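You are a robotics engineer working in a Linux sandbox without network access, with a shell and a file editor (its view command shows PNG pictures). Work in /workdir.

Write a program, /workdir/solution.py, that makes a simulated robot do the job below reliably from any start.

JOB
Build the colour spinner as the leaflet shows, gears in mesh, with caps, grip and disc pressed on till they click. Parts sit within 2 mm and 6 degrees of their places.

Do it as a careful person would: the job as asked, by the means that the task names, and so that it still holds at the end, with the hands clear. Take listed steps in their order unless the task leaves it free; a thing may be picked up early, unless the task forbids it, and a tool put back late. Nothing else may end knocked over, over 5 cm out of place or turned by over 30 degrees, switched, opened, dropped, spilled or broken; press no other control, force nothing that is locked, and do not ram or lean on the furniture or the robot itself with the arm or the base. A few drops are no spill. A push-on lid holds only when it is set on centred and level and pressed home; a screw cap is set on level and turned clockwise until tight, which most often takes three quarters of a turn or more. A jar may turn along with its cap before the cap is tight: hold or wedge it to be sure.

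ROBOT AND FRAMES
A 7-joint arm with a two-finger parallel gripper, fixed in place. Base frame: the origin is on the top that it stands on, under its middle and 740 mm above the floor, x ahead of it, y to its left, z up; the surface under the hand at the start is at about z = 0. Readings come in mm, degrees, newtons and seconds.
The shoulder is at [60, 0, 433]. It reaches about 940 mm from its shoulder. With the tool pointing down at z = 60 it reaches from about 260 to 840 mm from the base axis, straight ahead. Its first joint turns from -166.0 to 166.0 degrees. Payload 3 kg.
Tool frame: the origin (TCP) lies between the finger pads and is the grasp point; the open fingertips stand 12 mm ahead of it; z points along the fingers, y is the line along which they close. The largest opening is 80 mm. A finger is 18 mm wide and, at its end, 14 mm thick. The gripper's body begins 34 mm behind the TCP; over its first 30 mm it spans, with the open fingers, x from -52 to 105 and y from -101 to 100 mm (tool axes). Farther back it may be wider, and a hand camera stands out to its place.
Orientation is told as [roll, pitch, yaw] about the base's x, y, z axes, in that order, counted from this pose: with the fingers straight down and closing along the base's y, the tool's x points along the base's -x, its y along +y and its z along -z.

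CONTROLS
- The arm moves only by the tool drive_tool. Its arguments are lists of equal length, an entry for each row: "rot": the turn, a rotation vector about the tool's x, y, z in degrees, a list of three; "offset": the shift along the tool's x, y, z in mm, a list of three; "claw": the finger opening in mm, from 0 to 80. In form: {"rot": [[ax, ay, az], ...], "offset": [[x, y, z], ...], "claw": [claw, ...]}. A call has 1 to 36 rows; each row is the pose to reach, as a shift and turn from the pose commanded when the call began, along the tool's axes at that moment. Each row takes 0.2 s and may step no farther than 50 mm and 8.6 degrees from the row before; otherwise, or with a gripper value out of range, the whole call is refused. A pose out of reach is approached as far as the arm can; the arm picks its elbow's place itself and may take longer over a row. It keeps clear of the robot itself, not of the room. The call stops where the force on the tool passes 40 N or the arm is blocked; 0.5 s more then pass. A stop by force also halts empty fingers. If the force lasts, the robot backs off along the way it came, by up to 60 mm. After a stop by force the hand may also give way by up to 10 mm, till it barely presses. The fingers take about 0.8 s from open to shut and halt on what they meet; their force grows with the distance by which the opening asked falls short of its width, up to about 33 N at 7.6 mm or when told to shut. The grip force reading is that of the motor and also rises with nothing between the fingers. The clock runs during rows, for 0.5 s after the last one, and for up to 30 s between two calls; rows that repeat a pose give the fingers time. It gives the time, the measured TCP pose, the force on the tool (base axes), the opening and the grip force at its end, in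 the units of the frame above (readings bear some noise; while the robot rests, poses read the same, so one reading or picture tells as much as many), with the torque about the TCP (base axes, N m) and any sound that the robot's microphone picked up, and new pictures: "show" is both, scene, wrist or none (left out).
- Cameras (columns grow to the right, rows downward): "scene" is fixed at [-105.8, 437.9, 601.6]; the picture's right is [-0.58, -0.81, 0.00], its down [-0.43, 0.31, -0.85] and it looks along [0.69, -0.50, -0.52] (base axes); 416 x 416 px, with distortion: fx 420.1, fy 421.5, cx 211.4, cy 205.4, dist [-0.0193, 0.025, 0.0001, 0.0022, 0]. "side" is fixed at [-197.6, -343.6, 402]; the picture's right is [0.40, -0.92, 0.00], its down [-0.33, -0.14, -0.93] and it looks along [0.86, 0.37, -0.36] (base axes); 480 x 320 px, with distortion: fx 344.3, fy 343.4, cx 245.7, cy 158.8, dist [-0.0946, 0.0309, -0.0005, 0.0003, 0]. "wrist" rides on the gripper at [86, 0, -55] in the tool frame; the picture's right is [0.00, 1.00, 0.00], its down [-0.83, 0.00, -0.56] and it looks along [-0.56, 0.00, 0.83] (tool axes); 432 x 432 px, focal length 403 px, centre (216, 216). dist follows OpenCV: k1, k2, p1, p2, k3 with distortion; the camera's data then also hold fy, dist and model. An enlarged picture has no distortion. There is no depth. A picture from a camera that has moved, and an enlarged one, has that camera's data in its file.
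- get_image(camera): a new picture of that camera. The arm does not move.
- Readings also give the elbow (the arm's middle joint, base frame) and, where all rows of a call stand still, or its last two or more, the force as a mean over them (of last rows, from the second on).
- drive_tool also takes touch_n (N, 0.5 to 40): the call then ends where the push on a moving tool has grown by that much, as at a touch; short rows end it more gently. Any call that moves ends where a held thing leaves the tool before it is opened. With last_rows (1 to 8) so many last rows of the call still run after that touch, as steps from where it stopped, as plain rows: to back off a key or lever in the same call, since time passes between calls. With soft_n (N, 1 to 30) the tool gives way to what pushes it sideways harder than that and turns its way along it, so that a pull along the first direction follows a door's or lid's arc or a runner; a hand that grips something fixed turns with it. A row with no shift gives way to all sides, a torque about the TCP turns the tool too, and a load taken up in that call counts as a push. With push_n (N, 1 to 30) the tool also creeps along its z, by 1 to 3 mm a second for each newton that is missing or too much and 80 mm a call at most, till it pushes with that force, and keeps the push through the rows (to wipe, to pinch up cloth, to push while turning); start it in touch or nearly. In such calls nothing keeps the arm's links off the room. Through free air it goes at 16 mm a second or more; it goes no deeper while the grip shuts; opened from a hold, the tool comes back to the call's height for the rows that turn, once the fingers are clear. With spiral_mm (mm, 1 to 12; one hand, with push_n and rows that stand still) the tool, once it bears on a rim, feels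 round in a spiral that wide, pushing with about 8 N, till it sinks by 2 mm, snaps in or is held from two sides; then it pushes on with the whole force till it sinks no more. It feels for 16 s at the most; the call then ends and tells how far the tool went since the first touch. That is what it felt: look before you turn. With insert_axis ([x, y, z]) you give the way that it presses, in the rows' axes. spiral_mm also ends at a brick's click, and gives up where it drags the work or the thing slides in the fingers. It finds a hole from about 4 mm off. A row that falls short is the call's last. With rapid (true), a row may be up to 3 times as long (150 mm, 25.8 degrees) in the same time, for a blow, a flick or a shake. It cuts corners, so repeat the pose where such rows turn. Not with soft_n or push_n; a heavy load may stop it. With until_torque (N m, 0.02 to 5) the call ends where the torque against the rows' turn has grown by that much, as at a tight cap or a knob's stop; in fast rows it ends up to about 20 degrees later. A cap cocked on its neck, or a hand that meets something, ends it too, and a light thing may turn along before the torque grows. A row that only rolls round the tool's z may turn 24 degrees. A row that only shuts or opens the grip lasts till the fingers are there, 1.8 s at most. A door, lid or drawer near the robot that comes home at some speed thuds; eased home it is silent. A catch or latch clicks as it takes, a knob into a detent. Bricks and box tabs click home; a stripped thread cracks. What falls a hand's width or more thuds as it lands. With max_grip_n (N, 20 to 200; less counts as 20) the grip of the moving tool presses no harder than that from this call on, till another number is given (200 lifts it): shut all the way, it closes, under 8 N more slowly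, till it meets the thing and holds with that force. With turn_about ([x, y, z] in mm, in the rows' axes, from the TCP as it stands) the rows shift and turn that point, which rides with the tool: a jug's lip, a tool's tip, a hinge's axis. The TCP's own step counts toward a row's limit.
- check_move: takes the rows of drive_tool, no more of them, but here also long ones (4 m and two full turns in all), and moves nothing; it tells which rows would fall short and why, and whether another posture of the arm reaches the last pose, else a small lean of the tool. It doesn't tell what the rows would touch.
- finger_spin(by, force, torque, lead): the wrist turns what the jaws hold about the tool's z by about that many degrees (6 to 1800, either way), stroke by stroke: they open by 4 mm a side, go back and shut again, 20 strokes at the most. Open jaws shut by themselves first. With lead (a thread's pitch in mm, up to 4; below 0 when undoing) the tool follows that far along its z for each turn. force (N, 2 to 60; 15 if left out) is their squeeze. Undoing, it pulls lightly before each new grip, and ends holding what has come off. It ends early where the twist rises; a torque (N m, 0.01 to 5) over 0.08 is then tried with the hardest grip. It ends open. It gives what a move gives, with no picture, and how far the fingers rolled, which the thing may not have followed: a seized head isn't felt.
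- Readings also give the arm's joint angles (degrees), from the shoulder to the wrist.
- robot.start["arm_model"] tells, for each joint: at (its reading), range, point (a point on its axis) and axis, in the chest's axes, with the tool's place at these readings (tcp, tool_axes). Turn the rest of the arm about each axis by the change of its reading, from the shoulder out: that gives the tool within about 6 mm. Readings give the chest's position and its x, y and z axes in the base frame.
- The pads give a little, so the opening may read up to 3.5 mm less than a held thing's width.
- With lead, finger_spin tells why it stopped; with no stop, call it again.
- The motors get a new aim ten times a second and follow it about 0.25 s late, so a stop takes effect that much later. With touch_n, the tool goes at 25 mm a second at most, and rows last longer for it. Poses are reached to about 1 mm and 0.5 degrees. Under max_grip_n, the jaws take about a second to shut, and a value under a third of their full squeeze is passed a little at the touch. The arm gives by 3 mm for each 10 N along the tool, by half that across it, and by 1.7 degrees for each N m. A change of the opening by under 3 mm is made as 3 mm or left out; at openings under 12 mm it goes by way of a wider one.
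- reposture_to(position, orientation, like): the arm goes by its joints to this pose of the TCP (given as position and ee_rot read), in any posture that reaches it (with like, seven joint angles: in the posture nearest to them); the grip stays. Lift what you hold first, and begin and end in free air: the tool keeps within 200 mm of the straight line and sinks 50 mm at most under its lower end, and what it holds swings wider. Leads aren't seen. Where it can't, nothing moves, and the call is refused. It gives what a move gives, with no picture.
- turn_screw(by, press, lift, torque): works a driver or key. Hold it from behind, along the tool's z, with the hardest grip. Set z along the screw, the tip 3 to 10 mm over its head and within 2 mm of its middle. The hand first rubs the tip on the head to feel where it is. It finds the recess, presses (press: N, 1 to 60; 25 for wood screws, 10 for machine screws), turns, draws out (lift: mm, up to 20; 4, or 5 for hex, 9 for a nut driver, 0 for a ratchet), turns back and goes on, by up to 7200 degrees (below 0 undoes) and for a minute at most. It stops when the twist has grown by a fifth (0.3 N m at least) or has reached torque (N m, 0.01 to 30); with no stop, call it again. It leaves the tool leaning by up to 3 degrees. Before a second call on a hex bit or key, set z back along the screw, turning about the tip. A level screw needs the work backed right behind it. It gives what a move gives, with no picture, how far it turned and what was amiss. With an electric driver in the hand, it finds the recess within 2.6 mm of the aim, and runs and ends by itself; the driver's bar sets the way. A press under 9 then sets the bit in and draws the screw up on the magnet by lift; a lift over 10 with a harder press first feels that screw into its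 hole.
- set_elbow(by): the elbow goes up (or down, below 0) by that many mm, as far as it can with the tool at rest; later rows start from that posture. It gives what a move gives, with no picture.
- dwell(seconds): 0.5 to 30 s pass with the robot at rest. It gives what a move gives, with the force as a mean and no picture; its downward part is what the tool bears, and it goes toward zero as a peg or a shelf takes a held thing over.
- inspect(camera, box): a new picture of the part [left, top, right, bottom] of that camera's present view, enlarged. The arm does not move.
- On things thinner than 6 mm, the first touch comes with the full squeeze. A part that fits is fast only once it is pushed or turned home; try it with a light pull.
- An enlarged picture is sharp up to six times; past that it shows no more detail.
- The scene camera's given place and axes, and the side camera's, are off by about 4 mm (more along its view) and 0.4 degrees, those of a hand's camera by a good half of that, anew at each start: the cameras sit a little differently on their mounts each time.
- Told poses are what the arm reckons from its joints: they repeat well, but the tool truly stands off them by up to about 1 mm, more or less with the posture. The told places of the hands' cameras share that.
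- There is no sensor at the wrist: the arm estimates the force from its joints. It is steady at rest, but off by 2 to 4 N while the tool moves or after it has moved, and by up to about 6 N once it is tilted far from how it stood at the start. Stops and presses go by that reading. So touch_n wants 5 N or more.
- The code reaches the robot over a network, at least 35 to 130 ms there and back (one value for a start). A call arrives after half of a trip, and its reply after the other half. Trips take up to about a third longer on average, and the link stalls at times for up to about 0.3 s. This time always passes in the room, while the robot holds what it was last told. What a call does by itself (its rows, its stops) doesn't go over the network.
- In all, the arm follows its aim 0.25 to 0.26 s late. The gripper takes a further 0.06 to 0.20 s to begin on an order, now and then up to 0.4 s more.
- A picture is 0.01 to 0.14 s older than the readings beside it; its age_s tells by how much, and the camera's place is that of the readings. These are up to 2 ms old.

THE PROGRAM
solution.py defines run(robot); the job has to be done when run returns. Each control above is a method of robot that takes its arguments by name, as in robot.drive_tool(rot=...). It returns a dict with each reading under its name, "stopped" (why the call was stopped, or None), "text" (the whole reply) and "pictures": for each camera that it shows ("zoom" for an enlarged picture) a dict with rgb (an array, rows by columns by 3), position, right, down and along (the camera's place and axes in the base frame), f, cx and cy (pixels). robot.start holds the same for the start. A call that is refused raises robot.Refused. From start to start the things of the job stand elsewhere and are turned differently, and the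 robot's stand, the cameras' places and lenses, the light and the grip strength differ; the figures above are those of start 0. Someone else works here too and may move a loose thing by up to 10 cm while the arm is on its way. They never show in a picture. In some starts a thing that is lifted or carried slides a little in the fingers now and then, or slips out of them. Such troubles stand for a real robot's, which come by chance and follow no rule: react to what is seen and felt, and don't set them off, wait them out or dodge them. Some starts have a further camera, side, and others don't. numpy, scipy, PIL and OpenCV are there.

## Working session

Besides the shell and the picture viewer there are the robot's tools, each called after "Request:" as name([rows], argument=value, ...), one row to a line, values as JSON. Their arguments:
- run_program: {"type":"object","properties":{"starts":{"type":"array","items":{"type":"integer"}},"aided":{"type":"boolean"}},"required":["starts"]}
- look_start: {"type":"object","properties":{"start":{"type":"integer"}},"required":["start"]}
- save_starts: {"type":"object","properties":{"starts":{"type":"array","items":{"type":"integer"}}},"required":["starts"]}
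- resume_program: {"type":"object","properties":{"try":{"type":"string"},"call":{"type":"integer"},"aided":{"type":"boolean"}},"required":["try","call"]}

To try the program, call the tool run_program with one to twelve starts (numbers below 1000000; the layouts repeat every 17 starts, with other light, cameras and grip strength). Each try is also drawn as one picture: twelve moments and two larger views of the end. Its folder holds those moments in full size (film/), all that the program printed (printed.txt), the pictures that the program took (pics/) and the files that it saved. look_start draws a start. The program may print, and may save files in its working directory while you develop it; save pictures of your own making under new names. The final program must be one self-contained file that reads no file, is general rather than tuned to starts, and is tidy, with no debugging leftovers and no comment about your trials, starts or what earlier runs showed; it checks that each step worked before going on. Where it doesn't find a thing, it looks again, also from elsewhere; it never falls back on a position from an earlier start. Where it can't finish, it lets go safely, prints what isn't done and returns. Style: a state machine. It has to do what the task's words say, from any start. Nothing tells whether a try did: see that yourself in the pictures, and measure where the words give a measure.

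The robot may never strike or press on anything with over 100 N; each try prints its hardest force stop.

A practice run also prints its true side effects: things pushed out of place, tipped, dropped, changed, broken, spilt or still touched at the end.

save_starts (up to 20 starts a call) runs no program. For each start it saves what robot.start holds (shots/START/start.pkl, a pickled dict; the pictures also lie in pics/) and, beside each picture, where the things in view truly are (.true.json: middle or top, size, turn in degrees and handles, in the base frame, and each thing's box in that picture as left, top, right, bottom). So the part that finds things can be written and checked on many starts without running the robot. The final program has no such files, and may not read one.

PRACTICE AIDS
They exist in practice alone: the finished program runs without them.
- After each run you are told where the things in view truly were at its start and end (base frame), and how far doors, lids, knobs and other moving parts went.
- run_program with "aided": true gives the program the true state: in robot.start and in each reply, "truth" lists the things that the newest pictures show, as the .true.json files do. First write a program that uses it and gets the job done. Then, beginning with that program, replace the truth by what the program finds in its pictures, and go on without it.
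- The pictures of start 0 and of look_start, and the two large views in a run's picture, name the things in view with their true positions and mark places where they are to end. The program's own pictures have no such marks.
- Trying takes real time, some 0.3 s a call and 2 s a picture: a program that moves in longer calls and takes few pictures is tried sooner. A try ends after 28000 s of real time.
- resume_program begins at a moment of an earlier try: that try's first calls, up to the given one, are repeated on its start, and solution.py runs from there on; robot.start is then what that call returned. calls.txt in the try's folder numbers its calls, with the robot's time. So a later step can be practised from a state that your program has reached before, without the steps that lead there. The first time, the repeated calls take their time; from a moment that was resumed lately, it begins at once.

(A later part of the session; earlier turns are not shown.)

```bash
cd /workdir; cat src/h_eye.py; 
```

```text
# ---------------------------------------------------------------- looking

class Eye:
    """Takes pictures with the wrist camera and finds the parts in them."""

    def __init__(self, arm, bench):
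        self.arm, self.bench, self.camera = arm, bench, Camera()
        self.whole = View(arm.robot.start['pictures']['wrist'], self.camera)
        self.mistakes = []

    def view_in(self, reply, name):
        view = View(reply['pictures'][name], self.camera)
        self.arm.compare(view.told)
        return view

    def picture(self):
        self.whole = self.view_in(self.arm.robot.get_image(camera='wrist'), 'wrist')
        return self.whole

    def zoom(self, target, radius):
        """An enlarged picture of what lies within a radius of a point."""
        local = apply(inverse(self.arm.at @ CAMERA_MOUNT @ self.camera.seat), target)
        f, size, depth = self.whole.f, self.whole.size, max(local[2], 1)
        half = int(np.clip(f * radius / depth, size.min() / 12, size.min() / 2 - 1))
        column, row = np.clip(size / 2 + f * local[:2] / depth, half, size - half).astype(int).tolist()
        box = [column - half, row - half, column + half, row + half]
        return self.view_in(self.arm.robot.inspect(camera='wrist', box=box), 'zoom')

    def fingers(self):
        inner = self.arm.opening / 2
        boxes = (((-9, inner + 1, -8), (9, inner + 14, TIP)), ((-11, inner + 8, -34), (11, inner + 27, -6)))
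        return [Solid.box(spun(self.arm.at, side), *box) for side in (0, 180) for box in boxes]

    def blockers(self, without=None):
        bench = self.bench
        slabs = [Solid.box(frame, low + 0.7, high - 0.7)
                 for frame, (low, high) in ((bench.board, BOARD), (bench.plate, PLATE))]
        return self.fingers() + bench.tall_solids() + slabs + bench.axles() + bench.parts(without)

    def fit_loose(self, kind, spot, slack, known=None):
        view = self.zoom(spot, kind.shape.size + slack + 2)
        return fit_loose(view, kind, spot, self.bench, slack, self.blockers(known), known.frame[:3, 2] if known else Z)

    def scan(self, plate_too=False):
        """Notes the missing parts that are in view, each after a close look. Returns the whole picture."""
        bench, view = self.bench, self.picture()
        blockers = self.fingers() + bench.tall_solids()
        if not plate_too:
            blockers.append(Solid.box(bench.plate, PLATE[0] - 3, PLATE[1] + (3, 3, 8)))
        spots = spot_parts(view, bench, bench.missing(SURE_FIT), blockers)
        tries = Counter()
        for _, kind, place in sorted(spots, key=lambda spot: (KINDS.index(spot[1]), -spot[0])):
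            known = view.hidden([view.ground(view.project(place), place[2] / 2)], bench.parts())[0]
            mistaken = any(other is kind and gap(place, spot) < 12 for other, spot in self.mistakes)
            whole = view.shows(view.project(place), kind.shape.size * view.scale(place))
            wanted = kind in bench.missing(SURE_FIT) and tries[kind] < kind.count + 2
            if wanted and whole and not known and not mistaken:
                tries[kind] += 1
                fit = self.fit_loose(kind, place, 6 + 0.35 * kind.shape.height)
                if fit.quality > GOOD_FIT:
                    bench.note(Thing(kind, fit.frame, fit.quality))
        return view

    def locate(self, thing):
        """Measures anew the pose of a part near its last place; tells whether it is there."""
        if thing.perched:
            fit = self.fit_upright(thing, 4)
        else:
            fit = self.fit_loose(thing.kind, thing.middle, 8, thing)
        if fit.quality > GOOD_FIT:
            thing.frame, thing.quality = fit.frame, fit.quality
        return fit.quality > GOOD_FIT

    def fit_upright(self, thing, rise):
        """Fits a part on its axle, where it may sit up to rise mm higher than thought."""
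        shape = thing.kind.shape
        view = self.zoom(thing.middle + Z * rise / 2, shape.size + rise / 2 + 5)
        fitter = Fitter(view, thing.kind, thing.middle, 1, self.fingers() + self.bench.parts(thing))
        guesses = [shifted(thing.frame, Z * height) for height in np.arange(-3, rise + 1, 1.5)]
        return fitter.fit(guesses, (0.3, 0.3, 3, 1, 1, 1), slide=False)

    def fit_held(self, thing, held):
        """The pose of the held part in the hand, or None if the picture does not show it."""
        shape = thing.kind.shape
        middle = apply(self.arm.at @ held, shape.middle)
        view = self.zoom(middle, shape.size + 8)
        tool = view.told @ inverse(CAMERA_MOUNT)
        frame, across = tool @ held, tool[:3, 1]
        fitter = Fitter(view, thing.kind, middle, 1, self.fingers())
        pivot = apply(tool, 3 * Z)
        slid = [shifted(frame, way * length) for way in (frame[:3, 2], Z) for length in np.arange(-9, 4, 1.5)]
        turned = [pose(pivot, turn(across * pitch)) @ shifted(guess, -pivot)
                  for pitch in (-6, 6, -12, 12, -20, 20) for guess in slid]
        fits = [(odds, fitter.fit(guesses, (1, 0.3, 3, 1, 6, 1), tool[:3, :3], slide=False, any_spin=False))
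                for odds, guesses in ((1.0, [frame]), (0.95, slid), (0.88, turned))]
        _, fit = max(fits, key=lambda pair: pair[0] * pair[1].merit)
        return inverse(tool) @ fit.frame if fit.quality > GOOD_FIT else None

    def sight(self, step):
        """Measures the axle's tip, or the part whose pin takes the step's part; tells whether it is near its place."""
        bench, (x, top) = self.bench, AXLES[step.axle]
        if step.mate and step.clicks:
            target = bench.mate(step)
        else:
            target = Thing(AXLE_TIP, bench.plate @ pose((x, 0, top - AXLE_TIP.shape.height)))
        view = self.zoom(target.middle, target.kind.shape.size + 8)
        fitter = Fitter(view, target.kind, target.middle, 3, self.fingers() + bench.parts(target))
        fit = fitter.fit([target.frame], (2, 2, 0.1, 0.3, 0.3, 0.1))
        if fit.quality < GOOD_FIT or gap(fit.frame[:3, 3], target.frame[:3, 3]) > 2.5:
            return False
        bench.move_plate(shifted(bench.plate, (fit.frame - target.frame)[:3, 3] * (1, 1, 0)))
        target.frame = spun(target.frame, heading((inverse(target.frame) @ fit.frame)[:, 0]))
        return True

    def track_plate(self):
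        """Measures the plate anew by its marks; tells whether they are near their last places."""
        bench = self.bench
        view, plate = self.zoom(apply(bench.plate, (-12, -15, PLATE_TOP)), 88), bench.plate
        for slack in (10, 3):
            marks = see_marks(view, plate, slack, self.blockers())
            if len(marks) < 3:
                return False
            plate, misfit = adjust([(view, marks)], plate)
        if misfit < 0.5:
            bench.move_plate(plate)
        return misfit < 0.5
```

```bash
cd /workdir; cat src/i_builder.py; 
```

```text
# ---------------------------------------------------------------- the job

TOUCH = 16.0
PRESS, HARDEST_PRESS = 30.0, 40.0
MOST_VISITS = 20
# The camera's turn about the plate, its slant and its distance.
CALIBRATION_VIEWS = [(0, 34, 230), (0, 50, 230), (90, 34, 230), (90, 5, 230), (180, 34, 230), (180, 34, 170)]


class State(Enum):
    FIND_PLATE = auto()
    CALIBRATE = auto()
    SURVEY = auto()
    NEXT_STEP = auto()
    SEARCH = auto()
    APPROACH = auto()
    NUDGE = auto()
    GRASP = auto()
    CARRY = auto()
    SET_DOWN = auto()
    INSERT = auto()
    PRESS = auto()
    VERIFY = auto()
    LOST = auto()
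    GIVE_UP = auto()
    FINISH = auto()
    END = auto()


class Builder:
    """The state machine. Each state is a method that returns the next state."""

    def __init__(self, robot):
        self.arm, self.bench = Arm(robot), Bench()
        self.eye, self.planner = Eye(self.arm, self.bench), Planner(self.arm, self.bench)
        self.step = self.thing = self.held = self.plan = self.last_seen = None
        self.plate_checked = self.slid = False
        self.visits = Counter()

    def run(self):
        state = State.FIND_PLATE
        while state is not State.END:
            self.visits[state] += 1
            if self.visits[state] > MOST_VISITS:
                state = {State.GIVE_UP: State.FINISH, State.FINISH: State.END}.get(state, State.GIVE_UP)
                continue
            try:
                state = getattr(self, state.name.lower())()
            except self.arm.robot.Refused:
                self.arm.rest()

    # -- moves that several states share

    def travel(self, goal, opening=OPEN):
        """Brings the hand to a pose by a way above the things; tells whether it got there."""
        arm, carried = self.arm, self.thing if self.held is not None else None
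        arm.claw = arm.claw if carried else opening
        balls = np.vstack([hand_balls(round(arm.opening)), finger_balls(round(max(arm.opening, arm.claw)))])
        if carried:
            balls = np.vstack([balls, moved_balls(self.held, carried.kind.shape.balls)])
        arm.raise_elbow()
        path = next(filter(arm.can_follow, self.planner.routes(goal, balls, self.bench.solids(carried))), None)
        arrived = path is not None and arm.follow(path + [goal])
        if carried:
            carried.frame = arm.at @ self.held
        if not arrived:
            self.planner.failed.append(goal)
        return arrived

    def look_at(self, target, distance, yaws, slants):
        for _ in range(3):
            plan = self.planner.viewpoint(target, distance, yaws, slants, 0 if self.held is None else 14)
            if not plan:
                return False
            if self.travel(plan.tool):
                return self.arm.rest()
        return False

    def any_yaw(self):
        return heading(-self.arm.aim[:3, 0]) + np.arange(0, 360, 30)

    def measure_plate(self):
        """Measures the plate from the side of its letters; tells whether it was there."""
        plate = self.bench.plate
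        yaws = heading(plate[:3, 1]) + np.array([0, 20, -20, 40, -40, 60, -60])
        if self.look_at(apply(plate, (0, -10, 35)), 200, yaws, (42, 32, 50, 20)) and self.eye.track_plate():
            return True
        self.planner.failed.append(self.arm.aim)
        return False

    def track_plate(self):
        """Measures the plate. If it is not at its last place, looks for it from above."""
        bench, last = self.bench, self.bench.plate
        for _ in range(3):
            if self.measure_plate():
                return True
            if self.look_at(last[:3, 3], 450, self.any_yaw(), (0, 10, 20)):
                score, plate = find_plate(self.eye.picture())
                if score > 0.4 and distance_between(plate, last) < 150:
                    bench.move_plate(shifted(plate, Z * last[2, 3]))
                    if self.measure_plate():
                        return True
                    bench.move_plate(last)
        return False

    def reach_in(self):
        """Goes gently from over the part to the planned pose; backs out if something is in the way."""
        arm, plan = self.arm, self.plan
        arm.claw = plan.opening
        arm.move(plan.hover, plan.hover)
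        if arm.move(plan.tool, plan.tool, step=5, touch_n=8) or arm.is_near(plan.tool, 2.5, 2):
            return True
        self.planner.failed.append(plan.hover)
        arm.move(plan.hover)
        return False

    def holds(self):
        return abs(self.arm.opening + 1 - grip_width(self.thing.kind.shape, self.held)) < 3.5

    def let_go(self):
        """Opens the fingers a little and draws them back along their length."""
        arm = self.arm
        self.thing.frame, self.held = arm.at @ self.held, None
        arm.set_claw(self.plan.opening)
        arm.move(arm.aim @ pose(-Z * 14), step=7)
        arm.move(arm.aim @ pose(-Z * (HOVER - 14)))

    def lower(self, goal, force=TOUCH):
        """Goes down to a pose or to a touch; returns the height that is left."""
        self.arm.move(goal, goal, step=4, touch_n=force)
        return self.arm.at[2, 3] - goal[2, 3]

    def twist(self, angle):
        """Turns the held part about its axle."""
        axle = self.bench.seat(self.step)[0][:3, 3]
        self.arm.move(pose(axle, turn(Z * angle)) @ pose(-axle) @ self.arm.aim)

    # -- finding the kit

    def find_plate(self):
        arm, bench = self.arm, self.bench
        bench.plate = None
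        if arm.at[2, 3] < 380:
            arm.move(shifted(arm.aim, Z * (390 - arm.aim[2, 3])))
        azimuths = sorted((0, 45, -45, 90, -90), key=lambda azimuth: abs(azimuth - arm.home_azimuth))
        places = list(product((480, 640), azimuths))
        radius, azimuth = places[(self.visits[State.FIND_PLATE] - 1) % len(places)]
        if self.look_at(turn(Z * azimuth) @ (radius, 0, 0), 570, [azimuth], (8, 16, 24)):
            view = self.eye.picture()
            score, plate = find_plate(view)
            if score > 0.6:
                bench.plate = bench.board = plate
                return State.CALIBRATE
        return State.FIND_PLATE

    def calibrate(self):
        """Measures the plate's place and the camera's seat from the marks on the plate, seen from several sides."""
        bench, camera = self.bench, self.eye.camera
        camera.grey = board_grey(self.eye.whole, bench.plate)
        yaw, sightings = heading(-bench.plate[:3, 0]), []
        for turned, slant, distance in CALIBRATION_VIEWS:
            target = apply(bench.plate, (0, -15, PLATE_TOP))
            yaws, slants = yaw + turned + np.array([0, -30, 30]), slant + np.array([0, -10, 10, -20])
            if self.look_at(target, distance, yaws, slants):
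                view = self.eye.zoom(target, 95)
                sightings.append((view, see_marks(view, bench.plate, 10)))
                if sum(len(marks) for _, marks in sightings) >= 2:
                    bench.plate, _ = adjust(sightings, bench.plate, camera)
        sightings = [(view, see_marks(view, bench.plate, 3, bench.axles())) for view, _ in sightings]
        if sum(len(marks) for _, marks in sightings) >= 12:
            bench.plate, misfit = adjust(sightings, bench.plate, camera)
            if misfit < 0.4:
                bench.board = bench.plate
                return State.SURVEY
        camera.seat = np.eye(4)
        return State.FIND_PLATE

    def survey(self):
        """Finds the leaflet and the parts from above."""
        bench = self.bench
        yaws = heading(-bench.plate[:3, 0]) + np.array([0, 180, 30, 150, -30, 210, 60, 120])
        if self.look_at(apply(bench.plate, (0, 60, 0)), 600, yaws, (0, 10, -10, 20)):
            score, leaflet = find_leaflet(self.eye.picture(), bench.plate)
            bench.leaflet = leaflet if score > 0.5 else None
        for x in (-220, 0, 220):
            if bench.missing(SURE_FIT) and self.look_at(apply(bench.plate, (x, 10, 0)), 470, yaws, (0, 10, -10, 20)):
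                self.eye.scan()
        return State.SEARCH if bench.missing() else State.NEXT_STEP

    def search(self):
        """Looks for the missing parts: first round the place where one was last seen, then at all other ground."""
        bench = self.bench
        cells = grid(bench.board, (-460, -200), (460, 240), 20, 8).reshape(-1, 3)
        cells = cells[np.min([solid.distance(cells) for solid in bench.tall_solids()], axis=0) > 0]
        origin = bench.plate[:3, 3] if self.last_seen is None else self.last_seen
        for slants in ((0, 15, 30, 45), (35, 50, 20)):
            unseen = cells
            while len(unseen) and bench.missing():
                near = np.linalg.norm(unseen[:, None] - unseen, axis=2) < 70
                target = unseen[np.argmax(near.sum(1) * np.exp(-np.linalg.norm(unseen - origin, axis=1) / 120))]
                done = np.linalg.norm(unseen - target, axis=1) < 45
                if self.look_at(target, 340, self.any_yaw(), slants):
                    view = self.eye.scan(plate_too=self.last_seen is not None)
                    done |= view.shows(view.project(unseen), 35) & ~view.hidden(unseen, self.eye.blockers())
                unseen = unseen[~done]
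            self.eye.mistakes.clear()
        return State.NEXT_STEP if not self.step or bench.loose(self.step.kind) else State.GIVE_UP

    # -- one step of the leaflet

    def next_step(self):
        done = [thing.step for thing in self.bench.things]
        step = next((step for step in STEPS if step not in done), None)
        if step is not self.step:
            self.step = step
            self.visits.clear()
            self.planner.failed.clear()
        if not step:
            return State.FINISH
        loose = self.bench.loose(step.kind)
        if not loose:
            return State.SEARCH
        self.thing = min(loose, key=lambda thing: gap(thing.middle, self.bench.plate[:3, 3]))
        return State.APPROACH

    def approach(self):
        """Brings the open hand over the part and measures it from there; one that is hidden there, from elsewhere."""
        thing, plan = self.thing, self.planner.taking(self.thing, self.step)
        in_sight = plan and self.planner.sight_room(plan.hover, thing.middle) > 7
        if in_sight:
            if not (self.travel(plan.hover, plan.opening) and self.arm.rest()):
                return State.APPROACH
        elif not any(self.look_at(thing.middle, distance, self.any_yaw(), (34, 20, 45, 5, 55, 65))
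                     for distance in (190, 260, 340)):
            return State.GIVE_UP
        if not self.eye.locate(thing):
            self.eye.mistakes.append((thing.kind, thing.middle))
            return State.LOST
        self.plan = self.planner.taking(thing, self.step)
        if not self.plan:
            return State.APPROACH if in_sight else State.GIVE_UP
        hover = self.plan.hover
        if not (self.arm.is_near(hover, 10, 12) if in_sight else self.travel(hover, self.plan.opening)):
            return State.APPROACH
        return State.GRASP if self.plan.stroke is None else State.NUDGE

    def nudge(self):
        """Pushes the part to where it can be taken."""
        arm, plan = self.arm, self.plan
        if self.reach_in():
            arm.move(shifted(plan.tool, plan.stroke), step=2, touch_n=8)
            self.thing.frame = shifted(self.thing.frame, (arm.at - plan.tool)[:3, 3] * (1, 1, 0))
            arm.move(shifted(arm.aim, -3 * unit(plan.stroke)))
            arm.move(arm.aim @ pose(-Z * HOVER), step=20)
        return State.APPROACH

    def grasp(self):
        arm, plan = self.arm, self.plan
        if not self.reach_in():
            return State.APPROACH
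        arm.set_claw(0)
        self.held = pinched(self.thing.kind.shape, inverse(plan.tool) @ self.thing.frame)
        if not self.holds():
            self.held = None
            arm.set_claw(plan.opening)
            arm.move(plan.hover)
            return State.APPROACH
        if self.thing.perched and self.step.clicks:
            return State.PRESS
        rise = 8
        if self.thing.perched:
            rise += self.bench.seat(self.step)[1] - self.thing.frame[2, 3]
        arm.move(shifted(arm.aim, Z * rise), step=6)
        if arm.arrived:
            arm.move(shifted(plan.hover, Z * rise), step=20)
        self.thing.perched = self.plate_checked = self.slid = False
        return State.CARRY

    def placing(self):
        """A part that has slid in the fingers is not pressed on, but put down and taken anew."""
        task = self.thing, self.held, self.step
        fitting = None if self.slid and self.step.clicks else self.planner.fitting(*task)
        return fitting or self.planner.setting_down(*task)

    def carry(self):
        """Brings the part over its place, and measures there how it sits in the fingers."""
        arm = self.arm
        plan = self.placing()
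        if not plan:
            return State.GIVE_UP
        arrived = self.holds() and self.travel(plan.hover) and arm.rest()
        if not self.holds():
            return State.LOST
        if not arrived:
            return State.CARRY
        held = self.eye.fit_held(self.thing, self.held)
        if held is not None:
            self.slid |= np.linalg.norm(apply(held - self.held, self.thing.kind.shape.grasp_point)) > 3.5
            self.held = held
        self.thing.frame = arm.at @ self.held
        if plan.final and not self.eye.sight(self.step) and not self.plate_checked:
            self.plate_checked = True
            return State.CARRY if self.track_plate() else State.GIVE_UP
        self.plan = self.placing()
        if not (self.plan and arm.is_near(self.plan.hover, 12 if self.plan.final else 35, 20)):
            return State.CARRY
        return State.INSERT if self.plan.final else State.SET_DOWN

    def set_down(self):
        """Puts the part on the board, to take it again in a better way."""
        arm, plan, thing = self.arm, self.plan, self.thing
        arm.move(plan.hover, shifted(plan.tool, Z * 14), step=15)
        self.lower(plan.tool, 6)
        if not self.holds():
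            return State.LOST
        self.let_go()
        thing.frame = settled(thing.kind.shape, thing.frame)
        return State.APPROACH

    def insert(self):
        """Lowers the part over its axle. It feels for the bore on meeting the tip, and for gaps on meeting teeth."""
        arm, plan, step = self.arm, self.plan, self.step
        seat, tip = self.bench.seat(step)
        over = shifted(plan.tool, Z * (tip - (plan.tool @ self.held)[2, 3]))
        arm.move(shifted(over, Z * 28), step=15)
        for height in (10, 2.5):
            arm.move(*[shifted(over, Z * height)] * 2, step=12)
            arm.make_up(0.5)
        goal, arm.clicks, last, remedies = shifted(plan.tool, -Z), 0, np.inf, 0
        while remedies < 5:
            left = self.lower(goal)
            if not self.holds():
                return State.LOST
            on_tip = (arm.at @ self.held)[2, 3] > tip - (2.2 if step.clicks else 3)
            if not on_tip and (left < 2.5 or step.clicks):
                break
            if last - left < 1:
                remedies += 1
                if on_tip and remedies > 1:
                    arm.move(shifted(arm.aim, Z * 20), step=8)
                    return State.CARRY
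                if on_tip:
                    arm.press(10, spiral_mm=4)
                elif step.meshes:
                    arm.move(shifted(arm.aim, Z * 3))
                    self.twist(step.kind.shape.pitch * (-1) ** remedies * 0.3 * remedies)
            goal, last = shifted(arm.at, Z * (goal - arm.at)[2, 3]), left
        if step.clicks:
            return State.PRESS
        pin_astray = heading((inverse(seat) @ arm.at @ self.held)[:, 0])
        if step.kind.shape.cranked and left < 2.5 and 2 < abs(pin_astray) < 12:
            arm.move(shifted(arm.at, Z * 0.3))
            self.twist(-pin_astray)
        self.let_go()
        return State.VERIFY

    def press(self):
        """Presses till the part clicks."""
        arm = self.arm
        for options in ({}, {'spiral_mm': 2}):
            if not arm.clicks:
                arm.press(PRESS, **options)
                arm.ease()
            if not arm.clicks:
                self.lower(shifted(arm.aim, -Z * 25), HARDEST_PRESS)
                arm.ease()
        self.thing.clicked, arm.clicks = arm.clicks > 0, 0
        self.let_go()
        return State.VERIFY

    def verify(self):
        """Looks whether the part sits at its place. One that should have clicked is pressed once more if it did not."""
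        if not self.track_plate():
            return State.GIVE_UP
        thing, (seat, tip) = self.thing, self.bench.seat(self.step)
        thing.frame = spun(seat, heading((inverse(seat) @ thing.frame)[:, 0]))
        fit = self.eye.fit_upright(thing, tip - seat[2, 3])
        if fit.quality < GOOD_FIT and not thing.clicked:
            return State.LOST
        spin = heading((inverse(seat) @ fit.frame)[:, 0])
        silent = self.step.clicks and self.visits[State.PRESS] < 2
        astray = thing.kind.shape.cranked and abs(spin) > 5 and self.visits[State.INSERT] < 3
        if not thing.clicked and (silent or astray or fit.frame[2, 3] - seat[2, 3] > 1.5):
            thing.frame, thing.perched = fit.frame, True
            return State.APPROACH
        thing.frame = spun(seat, spin)
        thing.step, thing.quality, thing.perched = self.step, 1.0, False
        return State.NEXT_STEP

    def lost(self):
        self.last_seen, self.held = self.thing.middle * (1, 1, 0), None
        self.bench.things.remove(self.thing)
        return State.SEARCH

    # -- the end

    def give_up(self):
        """Puts down what the hand holds."""
        arm = self.arm
        if self.held is not None:
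            self.plan = self.planner.setting_down(self.thing, self.held, self.step)
            if not (self.plan and self.travel(self.plan.hover)):
                self.plan = Plan(0, shifted(arm.aim, -Z * arm.aim[2, 3]), opening=arm.opening + 10)
            self.lower(self.plan.tool, 6)
            self.let_go()
        return State.FINISH

    def finish(self):
        """Takes the hand clear, and tells what is not done."""
        arm = self.arm
        self.travel(shifted(arm.aim, Z * np.clip(200 - arm.aim[2, 3], 0, 120)))
        done = [thing.step for thing in self.bench.things]
        left = [str(step) for step in STEPS if step not in done]
        print('Not done: ' + '; '.join(left) if left else 'The colour spinner is built.')
        return State.END


def run(robot):
    Builder(robot).run()
```

```bash
cd /workdir; cat dev/ed.py dev/build.sh dev/tail.py dev/drop.py dev/t_rand.py dev/refit.py dev/t_bal.py; ls runs | tail -30
```

```text
def sub(p,*pairs):
    p='/workdir/src/'+p if '/' not in p else p
    s=open(p).read()
    for a,b in zip(pairs[::2],pairs[1::2]):
        assert a in s,(p,a)
        s=s.replace(a,b)
    open(p,'w').write(s)
def between(p,a,b,new):
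    p='/workdir/src/'+p if '/' not in p else p
    s=open(p).read(); i=s.index(a); j=s.index(b,i) if b else len(s); open(p,'w').write(s[:i]+new+s[j:])
#!/bin/bash
cd /workdir; cat src/*.py > solution.py; [ "$1" = final ] || cat dev/tail.py >> solution.py; [ -n "$2" ] && cat $2 >> solution.py; python3 -m py_compile solution.py && rm -rf __pycache__


# ---- development only
import pickle, time, traceback
_L=open('log.txt','w'); _VIEWS=[]; _B=[None]
np.set_printoptions(precision=1,suppress=True,linewidth=200)
def angle_between(a,b): return float(np.linalg.norm(swing(a,b)))
def log(*a): print(*a,file=_L,flush=True)
def _d(T): return '%s y%.0f p%.0f r%.0f'%(T[:3,3],lean_and_yaw(T[:3,:3])[1],np.degrees(np.arcsin(np.clip(T[2,0],-1,1))),np.degrees(np.arcsin(np.clip(T[2,1],-1,1))))
def _p(T):
    P=_B[0].bench.plate; F=inverse(P)@T; return '%s tilt%.1f spin%.1f'%(F[:3,3],angle_between(F[:3,2],Z),heading(F[:3,0] if F[2,2]>.7 else F[:3,2]))
class _Robot:
    def __init__(s,r): s.r=r; s.start=r.start; s.Refused=r.Refused; s.n=0; s.truth=[]
    def __getattr__(s,name):
        def call(**k):
            s.n+=1
            try: r=getattr(s.r,name)(**k)
            except s.r.Refused as e: log('   REFUSED',s.n,name,e); raise
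            if name=='check_move':
                t=r if isinstance(r,str) else r['text']
                if 'would fall short' in t: log('   CHECK',s.n,t[:300])
                return r
            s.truth=r.get('truth',s.truth)
            if name in('get_image','inspect'): return r
            ex=[l for l in r['text'].split('\n') if l.split(':')[0] not in('time','position','ee_rot','contact_force','moment','opening','grasp_force','joint angles','elbow','chest position','chest axes','mean force','stops so far') and not l.startswith('joints allow')]
            o={a:b for a,b in k.items() if a not in('rot','offset','claw','insert_axis')}
            if ex or (o and name!='dwell'): log('   #%d'%s.n,name[:5],o,'t%.0f'%r['time'],r['position'],'F',r['contact_force'],'op',r['opening'],' | '.join(e[:170].replace('the force on the tool changed by as much as was asked; the commanded pose now lies on the row\'s line, as far along as the tool got','touch') for e in ex))
            return r
        return call
def _wrap(cls,name,after):
    f=getattr(cls,name)
    def g(s,*a,**k):
        t=time.process_time(); r=f(s,*a,**k); after(s,r,a,time.process_time()-t); return r
    setattr(cls,name,g)
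def _state(s,r,a,t): log('>',r.name,'#%d t%.0f cpu%.0f'%(s.arm.robot.n,s.arm.reply['time'],time.process_time()),s.step if r is State.APPROACH else '')
for _s in State:
    if _s is not State.END: _wrap(Builder,_s.name.lower(),_state)
_wrap(Builder,'travel',lambda s,r,a,t: r or log('   TRAVEL FAILED',_d(a[0]),'at',_d(s.arm.at),s.arm.reply['joint angles']))
def _tw(s,r,a,t):
    j=s.arm.kinematics.solve(s.arm.at)
    if r and (j is None or np.abs(j-s.arm.joints).max()>95): log('   TWISTED',_d(s.arm.at),np.round(s.arm.joints),j)
_wrap(Builder,'travel',_tw)
for _n in('arc_crossing','lifted_crossing'): _wrap(Planner,_n,lambda s,r,a,t,n=_n: r and log('   ROUTE',n,_d(a[0]),'>',_d(a[1])))
for _n in('grasp','fitting','setting_down','end_grasp','nudge'):
    _wrap(Planner,_n,lambda s,r,a,t,n=_n: len(a)>(2 if n=='grasp' else 3) or log('   plan',n,r and (_d(r.tool)+' c%.0f'%r.cost),'%.1fs'%t))
_zoom=Eye.zoom
def _z(s,*a):
    v=_zoom(s,*a); s.last=v; return v
Eye.zoom=_z
def _keep(s,tag,kind,frame,q,**k):
    v=s.last; n=len(_VIEWS); _VIEWS.append(dict(tag=tag,kind=kind.name,frame=frame,q=q,raw=v.raw.astype(np.uint8),told=v.told,f=v.f,centre=v.centre,at=s.arm.at,opening=s.arm.opening,plate=s.bench.plate,seat=s.camera.seat,gains=s.camera.grey[1]/s.camera.grey,things=[(t.kind.name,t.frame) for t in s.bench.things],**k))
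    tr=''
    if frame is not None:
        m=apply(frame,kind.shape.middle); c=[np.array(t['centre'])-m for t in s.arm.robot.truth if 'centre' in t and (t['name']==kind.name or t['name']=='double gear' and kind.shape is DOUBLE_GEAR)]
        if c: tr='truth-fit %s'%min(c,key=np.linalg.norm)
    return 'v%d %s %s q%.2f'%(n,tag,kind.name,q),tr
def _a(s,r,a,t): h,tr=_keep(s,'loose',a[0],r.frame,r.quality,spot=a[1],slack=a[2]); log('  ',h,_p(r.frame),tr,'%.1fs'%t)
_wrap(Eye,'fit_loose',_a)
def _b(s,r,a,t): h,tr=_keep(s,'upright',a[0].kind,r.frame,r.quality,guess=a[0].frame,rise=a[1]); log('  ',h,_p(r.frame),tr,'%.1fs'%t)
_wrap(Eye,'fit_upright',_b)
_Q=[None]
_wrap(Fitter,'fit',lambda s,r,a,t:_Q.__setitem__(0,r))
def _c(s,r,a,t):
    h,tr=_keep(s,'held',a[0].kind,_Q[0].frame if r is None else s.last.told@inverse(CAMERA_MOUNT)@r,_Q[0].quality,guess=a[1]); g=a[0].kind.shape.grasp_point
    log('  ',h,'none' if r is None else 'moved %s turned %s'%(apply(r,g)-apply(a[1],g),swing(a[1][:3,2],r[:3,2])),tr,'%.1fs'%t)
_wrap(Eye,'fit_held',_c)
def _e(s,r,a,t):
    k=s.bench.mate(a[0]).kind if a[0].mate and a[0].clicks else AXLE_TIP
    h,tr=_keep(s,'sight',k,_Q[0].frame,_Q[0].quality); log('  ',h,r)
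_wrap(Eye,'sight',_e)
_wrap(Eye,'track_plate',lambda s,r,a,t: r or log('  ',_keep(s,'PLATE NOT TRACKED',AXLE_TIP,None,0)))
_mp=Bench.move_plate
def _m(s,f): d=inverse(s.plate)@f; log('   plate moved %.2f %.2f %.2fdeg'%(d[0,3],d[1,3],heading(d[:3,0]))); _mp(s,f)
Bench.move_plate=_m
def run(robot):
    b=_B[0]=Builder(_Robot(robot))
    try: b.run()
    except Exception: traceback.print_exc(limit=-3,file=_L); print('CRASH',traceback.format_exc()[-300:])
    finally:
        _L.flush(); pickle.dump(dict(views=_VIEWS,plate=b.bench.plate,leaflet=b.bench.leaflet),open('views.pkl','wb'))


# ---- development only: lets parts go at random on their way, to practise the recovery
_RNG=[None]; _DROP=dict(armed=False,done=set(),p=0.55,kinds=None)
_travel=Builder.travel
def _t(s,goal,opening=OPEN):
    if _RNG[0] is None: _RNG[0]=np.random.default_rng(int(abs(s.arm.robot.start['pictures']['wrist']['rgb'].astype(np.int64).sum())))
    if s.held is not None and s.step not in _DROP['done'] and s.visits[State.GIVE_UP]==0:
        _DROP['done'].add(s.step)
        _DROP['armed']=_RNG[0].random()<(_DROP['p'] if _DROP['kinds'] is None else _DROP['kinds'].get(s.step.kind.name,0))
    r=_travel(s,goal,opening); _DROP['armed']=False
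    return r
Builder.travel=_t
_follow=Arm.follow
def _f(s,poses,**o):
    if not _DROP['armed']: return _follow(s,poses,**o)
    _DROP['armed']=False
    poses=(poses+[poses[-1]])[:30]; k=int(_RNG[0].integers(0,max(1,len(poses)-2))); poses=poses[:k+3]
    rows=s.rows(poses); rows['claw'][k:]=[min(80.,s.opening+14)]*len(rows['claw'][k:])
    s.take(s.robot.drive_tool(**rows),poses[-1]); s.take(s.robot.drive_tool(**s.rows([s.aim]*2)),s.aim); s.rest(1.0)
    b=_B[0]; kind=b.thing.kind; s.robot.get_image(camera='scene'); tr=list(s.robot.truth); s.robot.get_image(camera='wrist'); tr+=s.robot.truth
    name='double gear' if kind.shape is DOUBLE_GEAR else kind.name; P=inverse(b.bench.plate); seen={}
    for t in tr:
        if t['name']==name and 'centre' in t and all(np.linalg.norm(o.middle-t['centre'])>6 for o in b.bench.things if o is not b.thing): seen[tuple(t['centre'])]='%s tilt%s'%(apply(P,t['centre']),t.get('tilt'))
    log('   DROP',kind.name,'from',apply(P,poses[min(k+1,len(poses)-1)][:3,3]),'to',list(seen.values()))
    s.arrived=False
    return False
Arm.follow=_f
exec(open('/workdir/dev/bench.py').read())
LAY=pickle.load(open('/workdir/dev/layouts.pkl','rb'))
def real_bench(s):
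    P,Lf,th=LAY[s]; b=Bench(); b.plate=b.board=P; b.leaflet=Lf; b.things=[Thing(KN[k],f.copy()) for k,f in th]; return b
def rand_bench(seed):
    if seed<17: return real_bench(seed)
    rg=np.random.default_rng(seed); b=Bench(); P=b.plate=b.board=LAY[rg.integers(17)][0]
    s=rg.integers(17); b.leaflet=P@inverse(LAY[s][0])@LAY[s][1]
    for kind in KINDS:
        for n in range(kind.count):
            for _ in range(500):
                P0,_l,th=LAY[rg.integers(17)]; c=[f for k,f in th if k==kind.name]; c.sort(key=lambda f:(inverse(P0)@f)[0,3]); F=inverse(P0)@c[n]; sh=kind.shape
                m=apply(F,sh.middle); fixed=kind in (COLOUR_DISC,YELLOW_GEAR)
                if not fixed: m[:2]+=rg.uniform(-25,25,2)
                lying=F[2,2]<.5 or (sh.lies and rg.random()<.06)
                w=apply(P,m); lv=b.support(w)
                if lv>P[2,3]+15 or (b.support(w,sh.radius*.8)!=b.support(w,-sh.radius*.8)) or m[1]<-182: continue
                ax=turn(Z*rg.uniform(0,360))@(turn(Y*sh.lies[0]) if lying else np.eye(3))
                fr=centred(sh,np.r_[w[:2],lv+(sh.lies[1] if lying else sh.height/2)],ax)
                bl=moved_balls(shifted(fr,Z),sh.balls)
                if not fixed and (clearance(bl,b.obstacles())<6 or clearance(bl,[b.tall_solids()[-1]])<14 or clearance(bl,b.parts())<18 or clearance(bl,[Solid.box(np.eye(4),(-300,-131,-10),(150,217,102))])<0): continue
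                if not fixed and any(gap(w,apply(P,q))<sh.size+42 for q in ((-110,-97,0),(260,10,0))): continue
                b.things.append(Thing(kind,fr)); break
            else: raise Exception(kind.name)
    return b
def sim(s):
    b=rand_bench(s); arm=Arm(R); pl=Planner(arm,b); out=[]; T0=time.process_time(); notes=[]
    stat=Counter()
    def route(goal,balls,solids):
        used=['d']
        for n in ('joint_crossing','arc_crossing','lifted_crossing'):
            setattr(pl,n,lambda *a,n=n,**k:(k or used.append(n[0]),getattr(Planner,n)(pl,*a,**k))[1])
        r=next(pl.routes(goal,balls,solids),None); stat[used[-1] if r else 'none']+=1
        if r:
            stat['rows']+=len(r); P=[arm.aim]+r
            assert max(distance_between(x,y) for x,y in zip(P,P[1:]))<49 and max(turn_between(x,y) for x,y in zip(P,P[1:]))<8.5
            arm.joints=arm.kinematics.solve(goal)
        return r
    for st in STEPS:
        th=min(b.loose(st.kind),key=lambda t:gap(t.middle,b.plate[:3,3])); p=None; tag=''; m0=apply(inverse(b.plate),th.middle).round(); w0=th.middle.round()
        for n in range(10):
            g=pl.taking(th,st)
            if g is None: tag+='?'; break
            if pl.sight_room(g.hover,th.middle)<=7:
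                tag+='v' if any(pl.viewpoint(th.middle,d,np.arange(0,360,30),(34,20,45,5,55,65)) for d in (190,260,340)) else 'V'
            if route(g.hover,hand_balls(round(g.opening)),b.solids()) is None: tag+='r'; pl.failed.append(g.hover); continue
            arm.aim=g.hover
            if g.stroke is not None: th.frame=shifted(th.frame,g.stroke*.95); th.frame=shifted(th.frame,Z*(b.support(th.middle)-lowest(th.frame,th.kind.shape.balls))); tag+='N'; continue
            held=pinched(th.kind.shape,inverse(g.tool)@th.frame)
            p=pl.fitting(th,held,st) or pl.setting_down(th,held,st)
            if not p: tag+='P'; break
            if route(p.hover,hand_balls(20),b.solids(th)) is None: tag+='R'
            arm.aim=p.hover; F=p.tool@held
            if p.final: th.frame=F; tag+='.'; break
            th.frame=settled(th.kind.shape,F); tag+='D'
        bad=not tag.endswith('.') or any(c in tag for c in 'VrR')
        if bad: notes.append('%s board%s base%s tilt%.0f'%(th.kind.name,m0[:2],w0[:2],angle_between(th.frame[:3,2],Z)))
        th.frame=spun(b.seat(st)[0],heading((inverse(b.plate)@th.frame)[:,0]) if not th.kind.shape.cranked else 0); th.step=st; out.append(tag); pl.failed.clear()
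    return '%s %s %s %.0fs %s'%('BAD' if notes else 'ok ',s,' '.join(out),time.process_time()-T0,'; '.join(notes))+' '+str(dict(stat))
if __name__=='__main__':
    from multiprocessing import Pool
    a=sys.argv[1:]; seeds=range(*map(int,a[0].split('-'))) if '-' in a[0] else list(map(int,a))
    for l in Pool(2).imap(sim,seeds): print(l,flush=True)
exec(open("/workdir/dev/views.py").read().rsplit("\nif __n"+"ame__",1)[0])
class A: pass
def mkeye(D,r):
    b=Bench(); b.plate=r['plate']; b.board=D['views'][0]['plate']; b.leaflet=D['leaflet']; b.things=[Thing(KN[k],f) for k,f in r['things']]
    e=Eye.__new__(Eye); e.arm=A(); e.arm.at=r['at']; e.arm.opening=r['opening']; e.bench=b; v=mkview(r); e.zoom=lambda *a:v; e.camera=v.camera
    return e,v
def refit(D,r):
    e,v=mkeye(D,r); k=KN[r['kind']]
    near=min([t for t in e.bench.things if t.kind is k],key=lambda t:np.linalg.norm(t.middle-r.get('spot',apply(r['frame'],k.shape.middle))),default=None)
    if r['tag']=='loose': return v,e.fit_loose(k,r['spot'],r['slack'],near if r['slack']==8 else None)
    if r['tag']=='upright': near.frame=r['guess']; return v,e.fit_upright(near,r['rise'])
    if r['tag']=='held':
        q=[]; f0=Fitter.fit
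        Fitter.fit=lambda *a,**kk:(q.append(f0(*a,**kk)),q[-1])[1]
        e.fit_held(near,r['guess']); Fitter.fit=f0; return v,q[-1]
if __name__=='__main__' and len(sys.argv)>1 and ':' in sys.argv[1]:
    ims=[];lab=[]
    for s in sys.argv[1:]:
        d,ns=s.split(':'); D=run_views(d)
        for n in ns.split(','):
            r=D['views'][int(n)]; v,f=refit(D,r); k=KN[r['kind']]
            ims.append(overlay(v,k,f.frame)); lab.append('%s v%s %.2f>%.2f'%(d[4:],n,r['q'],f.quality)); print(lab[-1],apply(f.frame,k.shape.middle),f.frame[:3,2])
    sheet(ims,4,300,labels=lab)
exec(open("/workdir/dev/refit.py").read().rsplit("\nif __n"+"ame__",1)[0])
def one(d):
    D=run_views(d); out=[]
    for n,r in enumerate(D['views']):
        if r['tag']!='loose' or r['q']<0.45: continue
        k=KN[r['kind']]
        if k.shape.radius>20 and r['q']>0.55: continue
        e,v=mkeye(D,r); m=apply(r['frame'],k.shape.middle)
        own=[t for t in e.bench.things if t.kind is k and np.linalg.norm(t.middle-r['spot'])<1]
        F=Fitter(v,k,m,1,e.blockers(own[0] if own and r['slack']==8 else None))
        line=outline(k.shape,r['frame'],v,25,F.blockers); full=outline(k.shape,r['frame'],v,25)
        if len(line.points)<20: continue
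        ev=np.maximum(F.profile(r['frame'],line,np.array([-.08,0,.08])*F.scale)[0].max(1),0)
        o=line.sorts==OUTER
        bal=np.linalg.norm(ev[o]@line.normals[o])/max(ev[o].sum(),1e-6)
        # weakest half: evidence on the worst-facing side, per length of the full outline on that side
        fo=full.sorts==OUTER; ways=ring(1,0,16)[:,:2]
        side=min((ev[o]*np.maximum(line.normals[o]@w,0)).sum()/max(np.maximum(full.normals[fo]@w,0).sum(),1e-6) for w in ways)
        out.append((d,n,r['kind'],r['q'],bal,side,len(line.points)/len(full.points),r['slack']==8))
    return out
if __name__=='__main__':
    from multiprocessing import Pool
    ds=[p.split('/')[-2] for p in sorted(glob.glob('/workdir/runs/*/views.pkl')) if p.split('/')[-2]>='022']
    R=sum(Pool(2).map(one,[d+'/../'+d for d in ds] and ds),[]); pickle.dump(R,open('/tmp/bal.pkl','wb')); print(len(R))
027_start120
027_start121
027_start122
027_start123
027_start124
027_start125
027_start126
027_start127
027_start136
028_start120
029_start128
029_start129
029_start130
029_start131
029_start132
029_start133
029_start134
029_start135
029_start137
029_start138
029_start139
029_start140
030_start0
030_start1
030_start2
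030_start3
030_start4
030_start5
030_start6
030_start7
```

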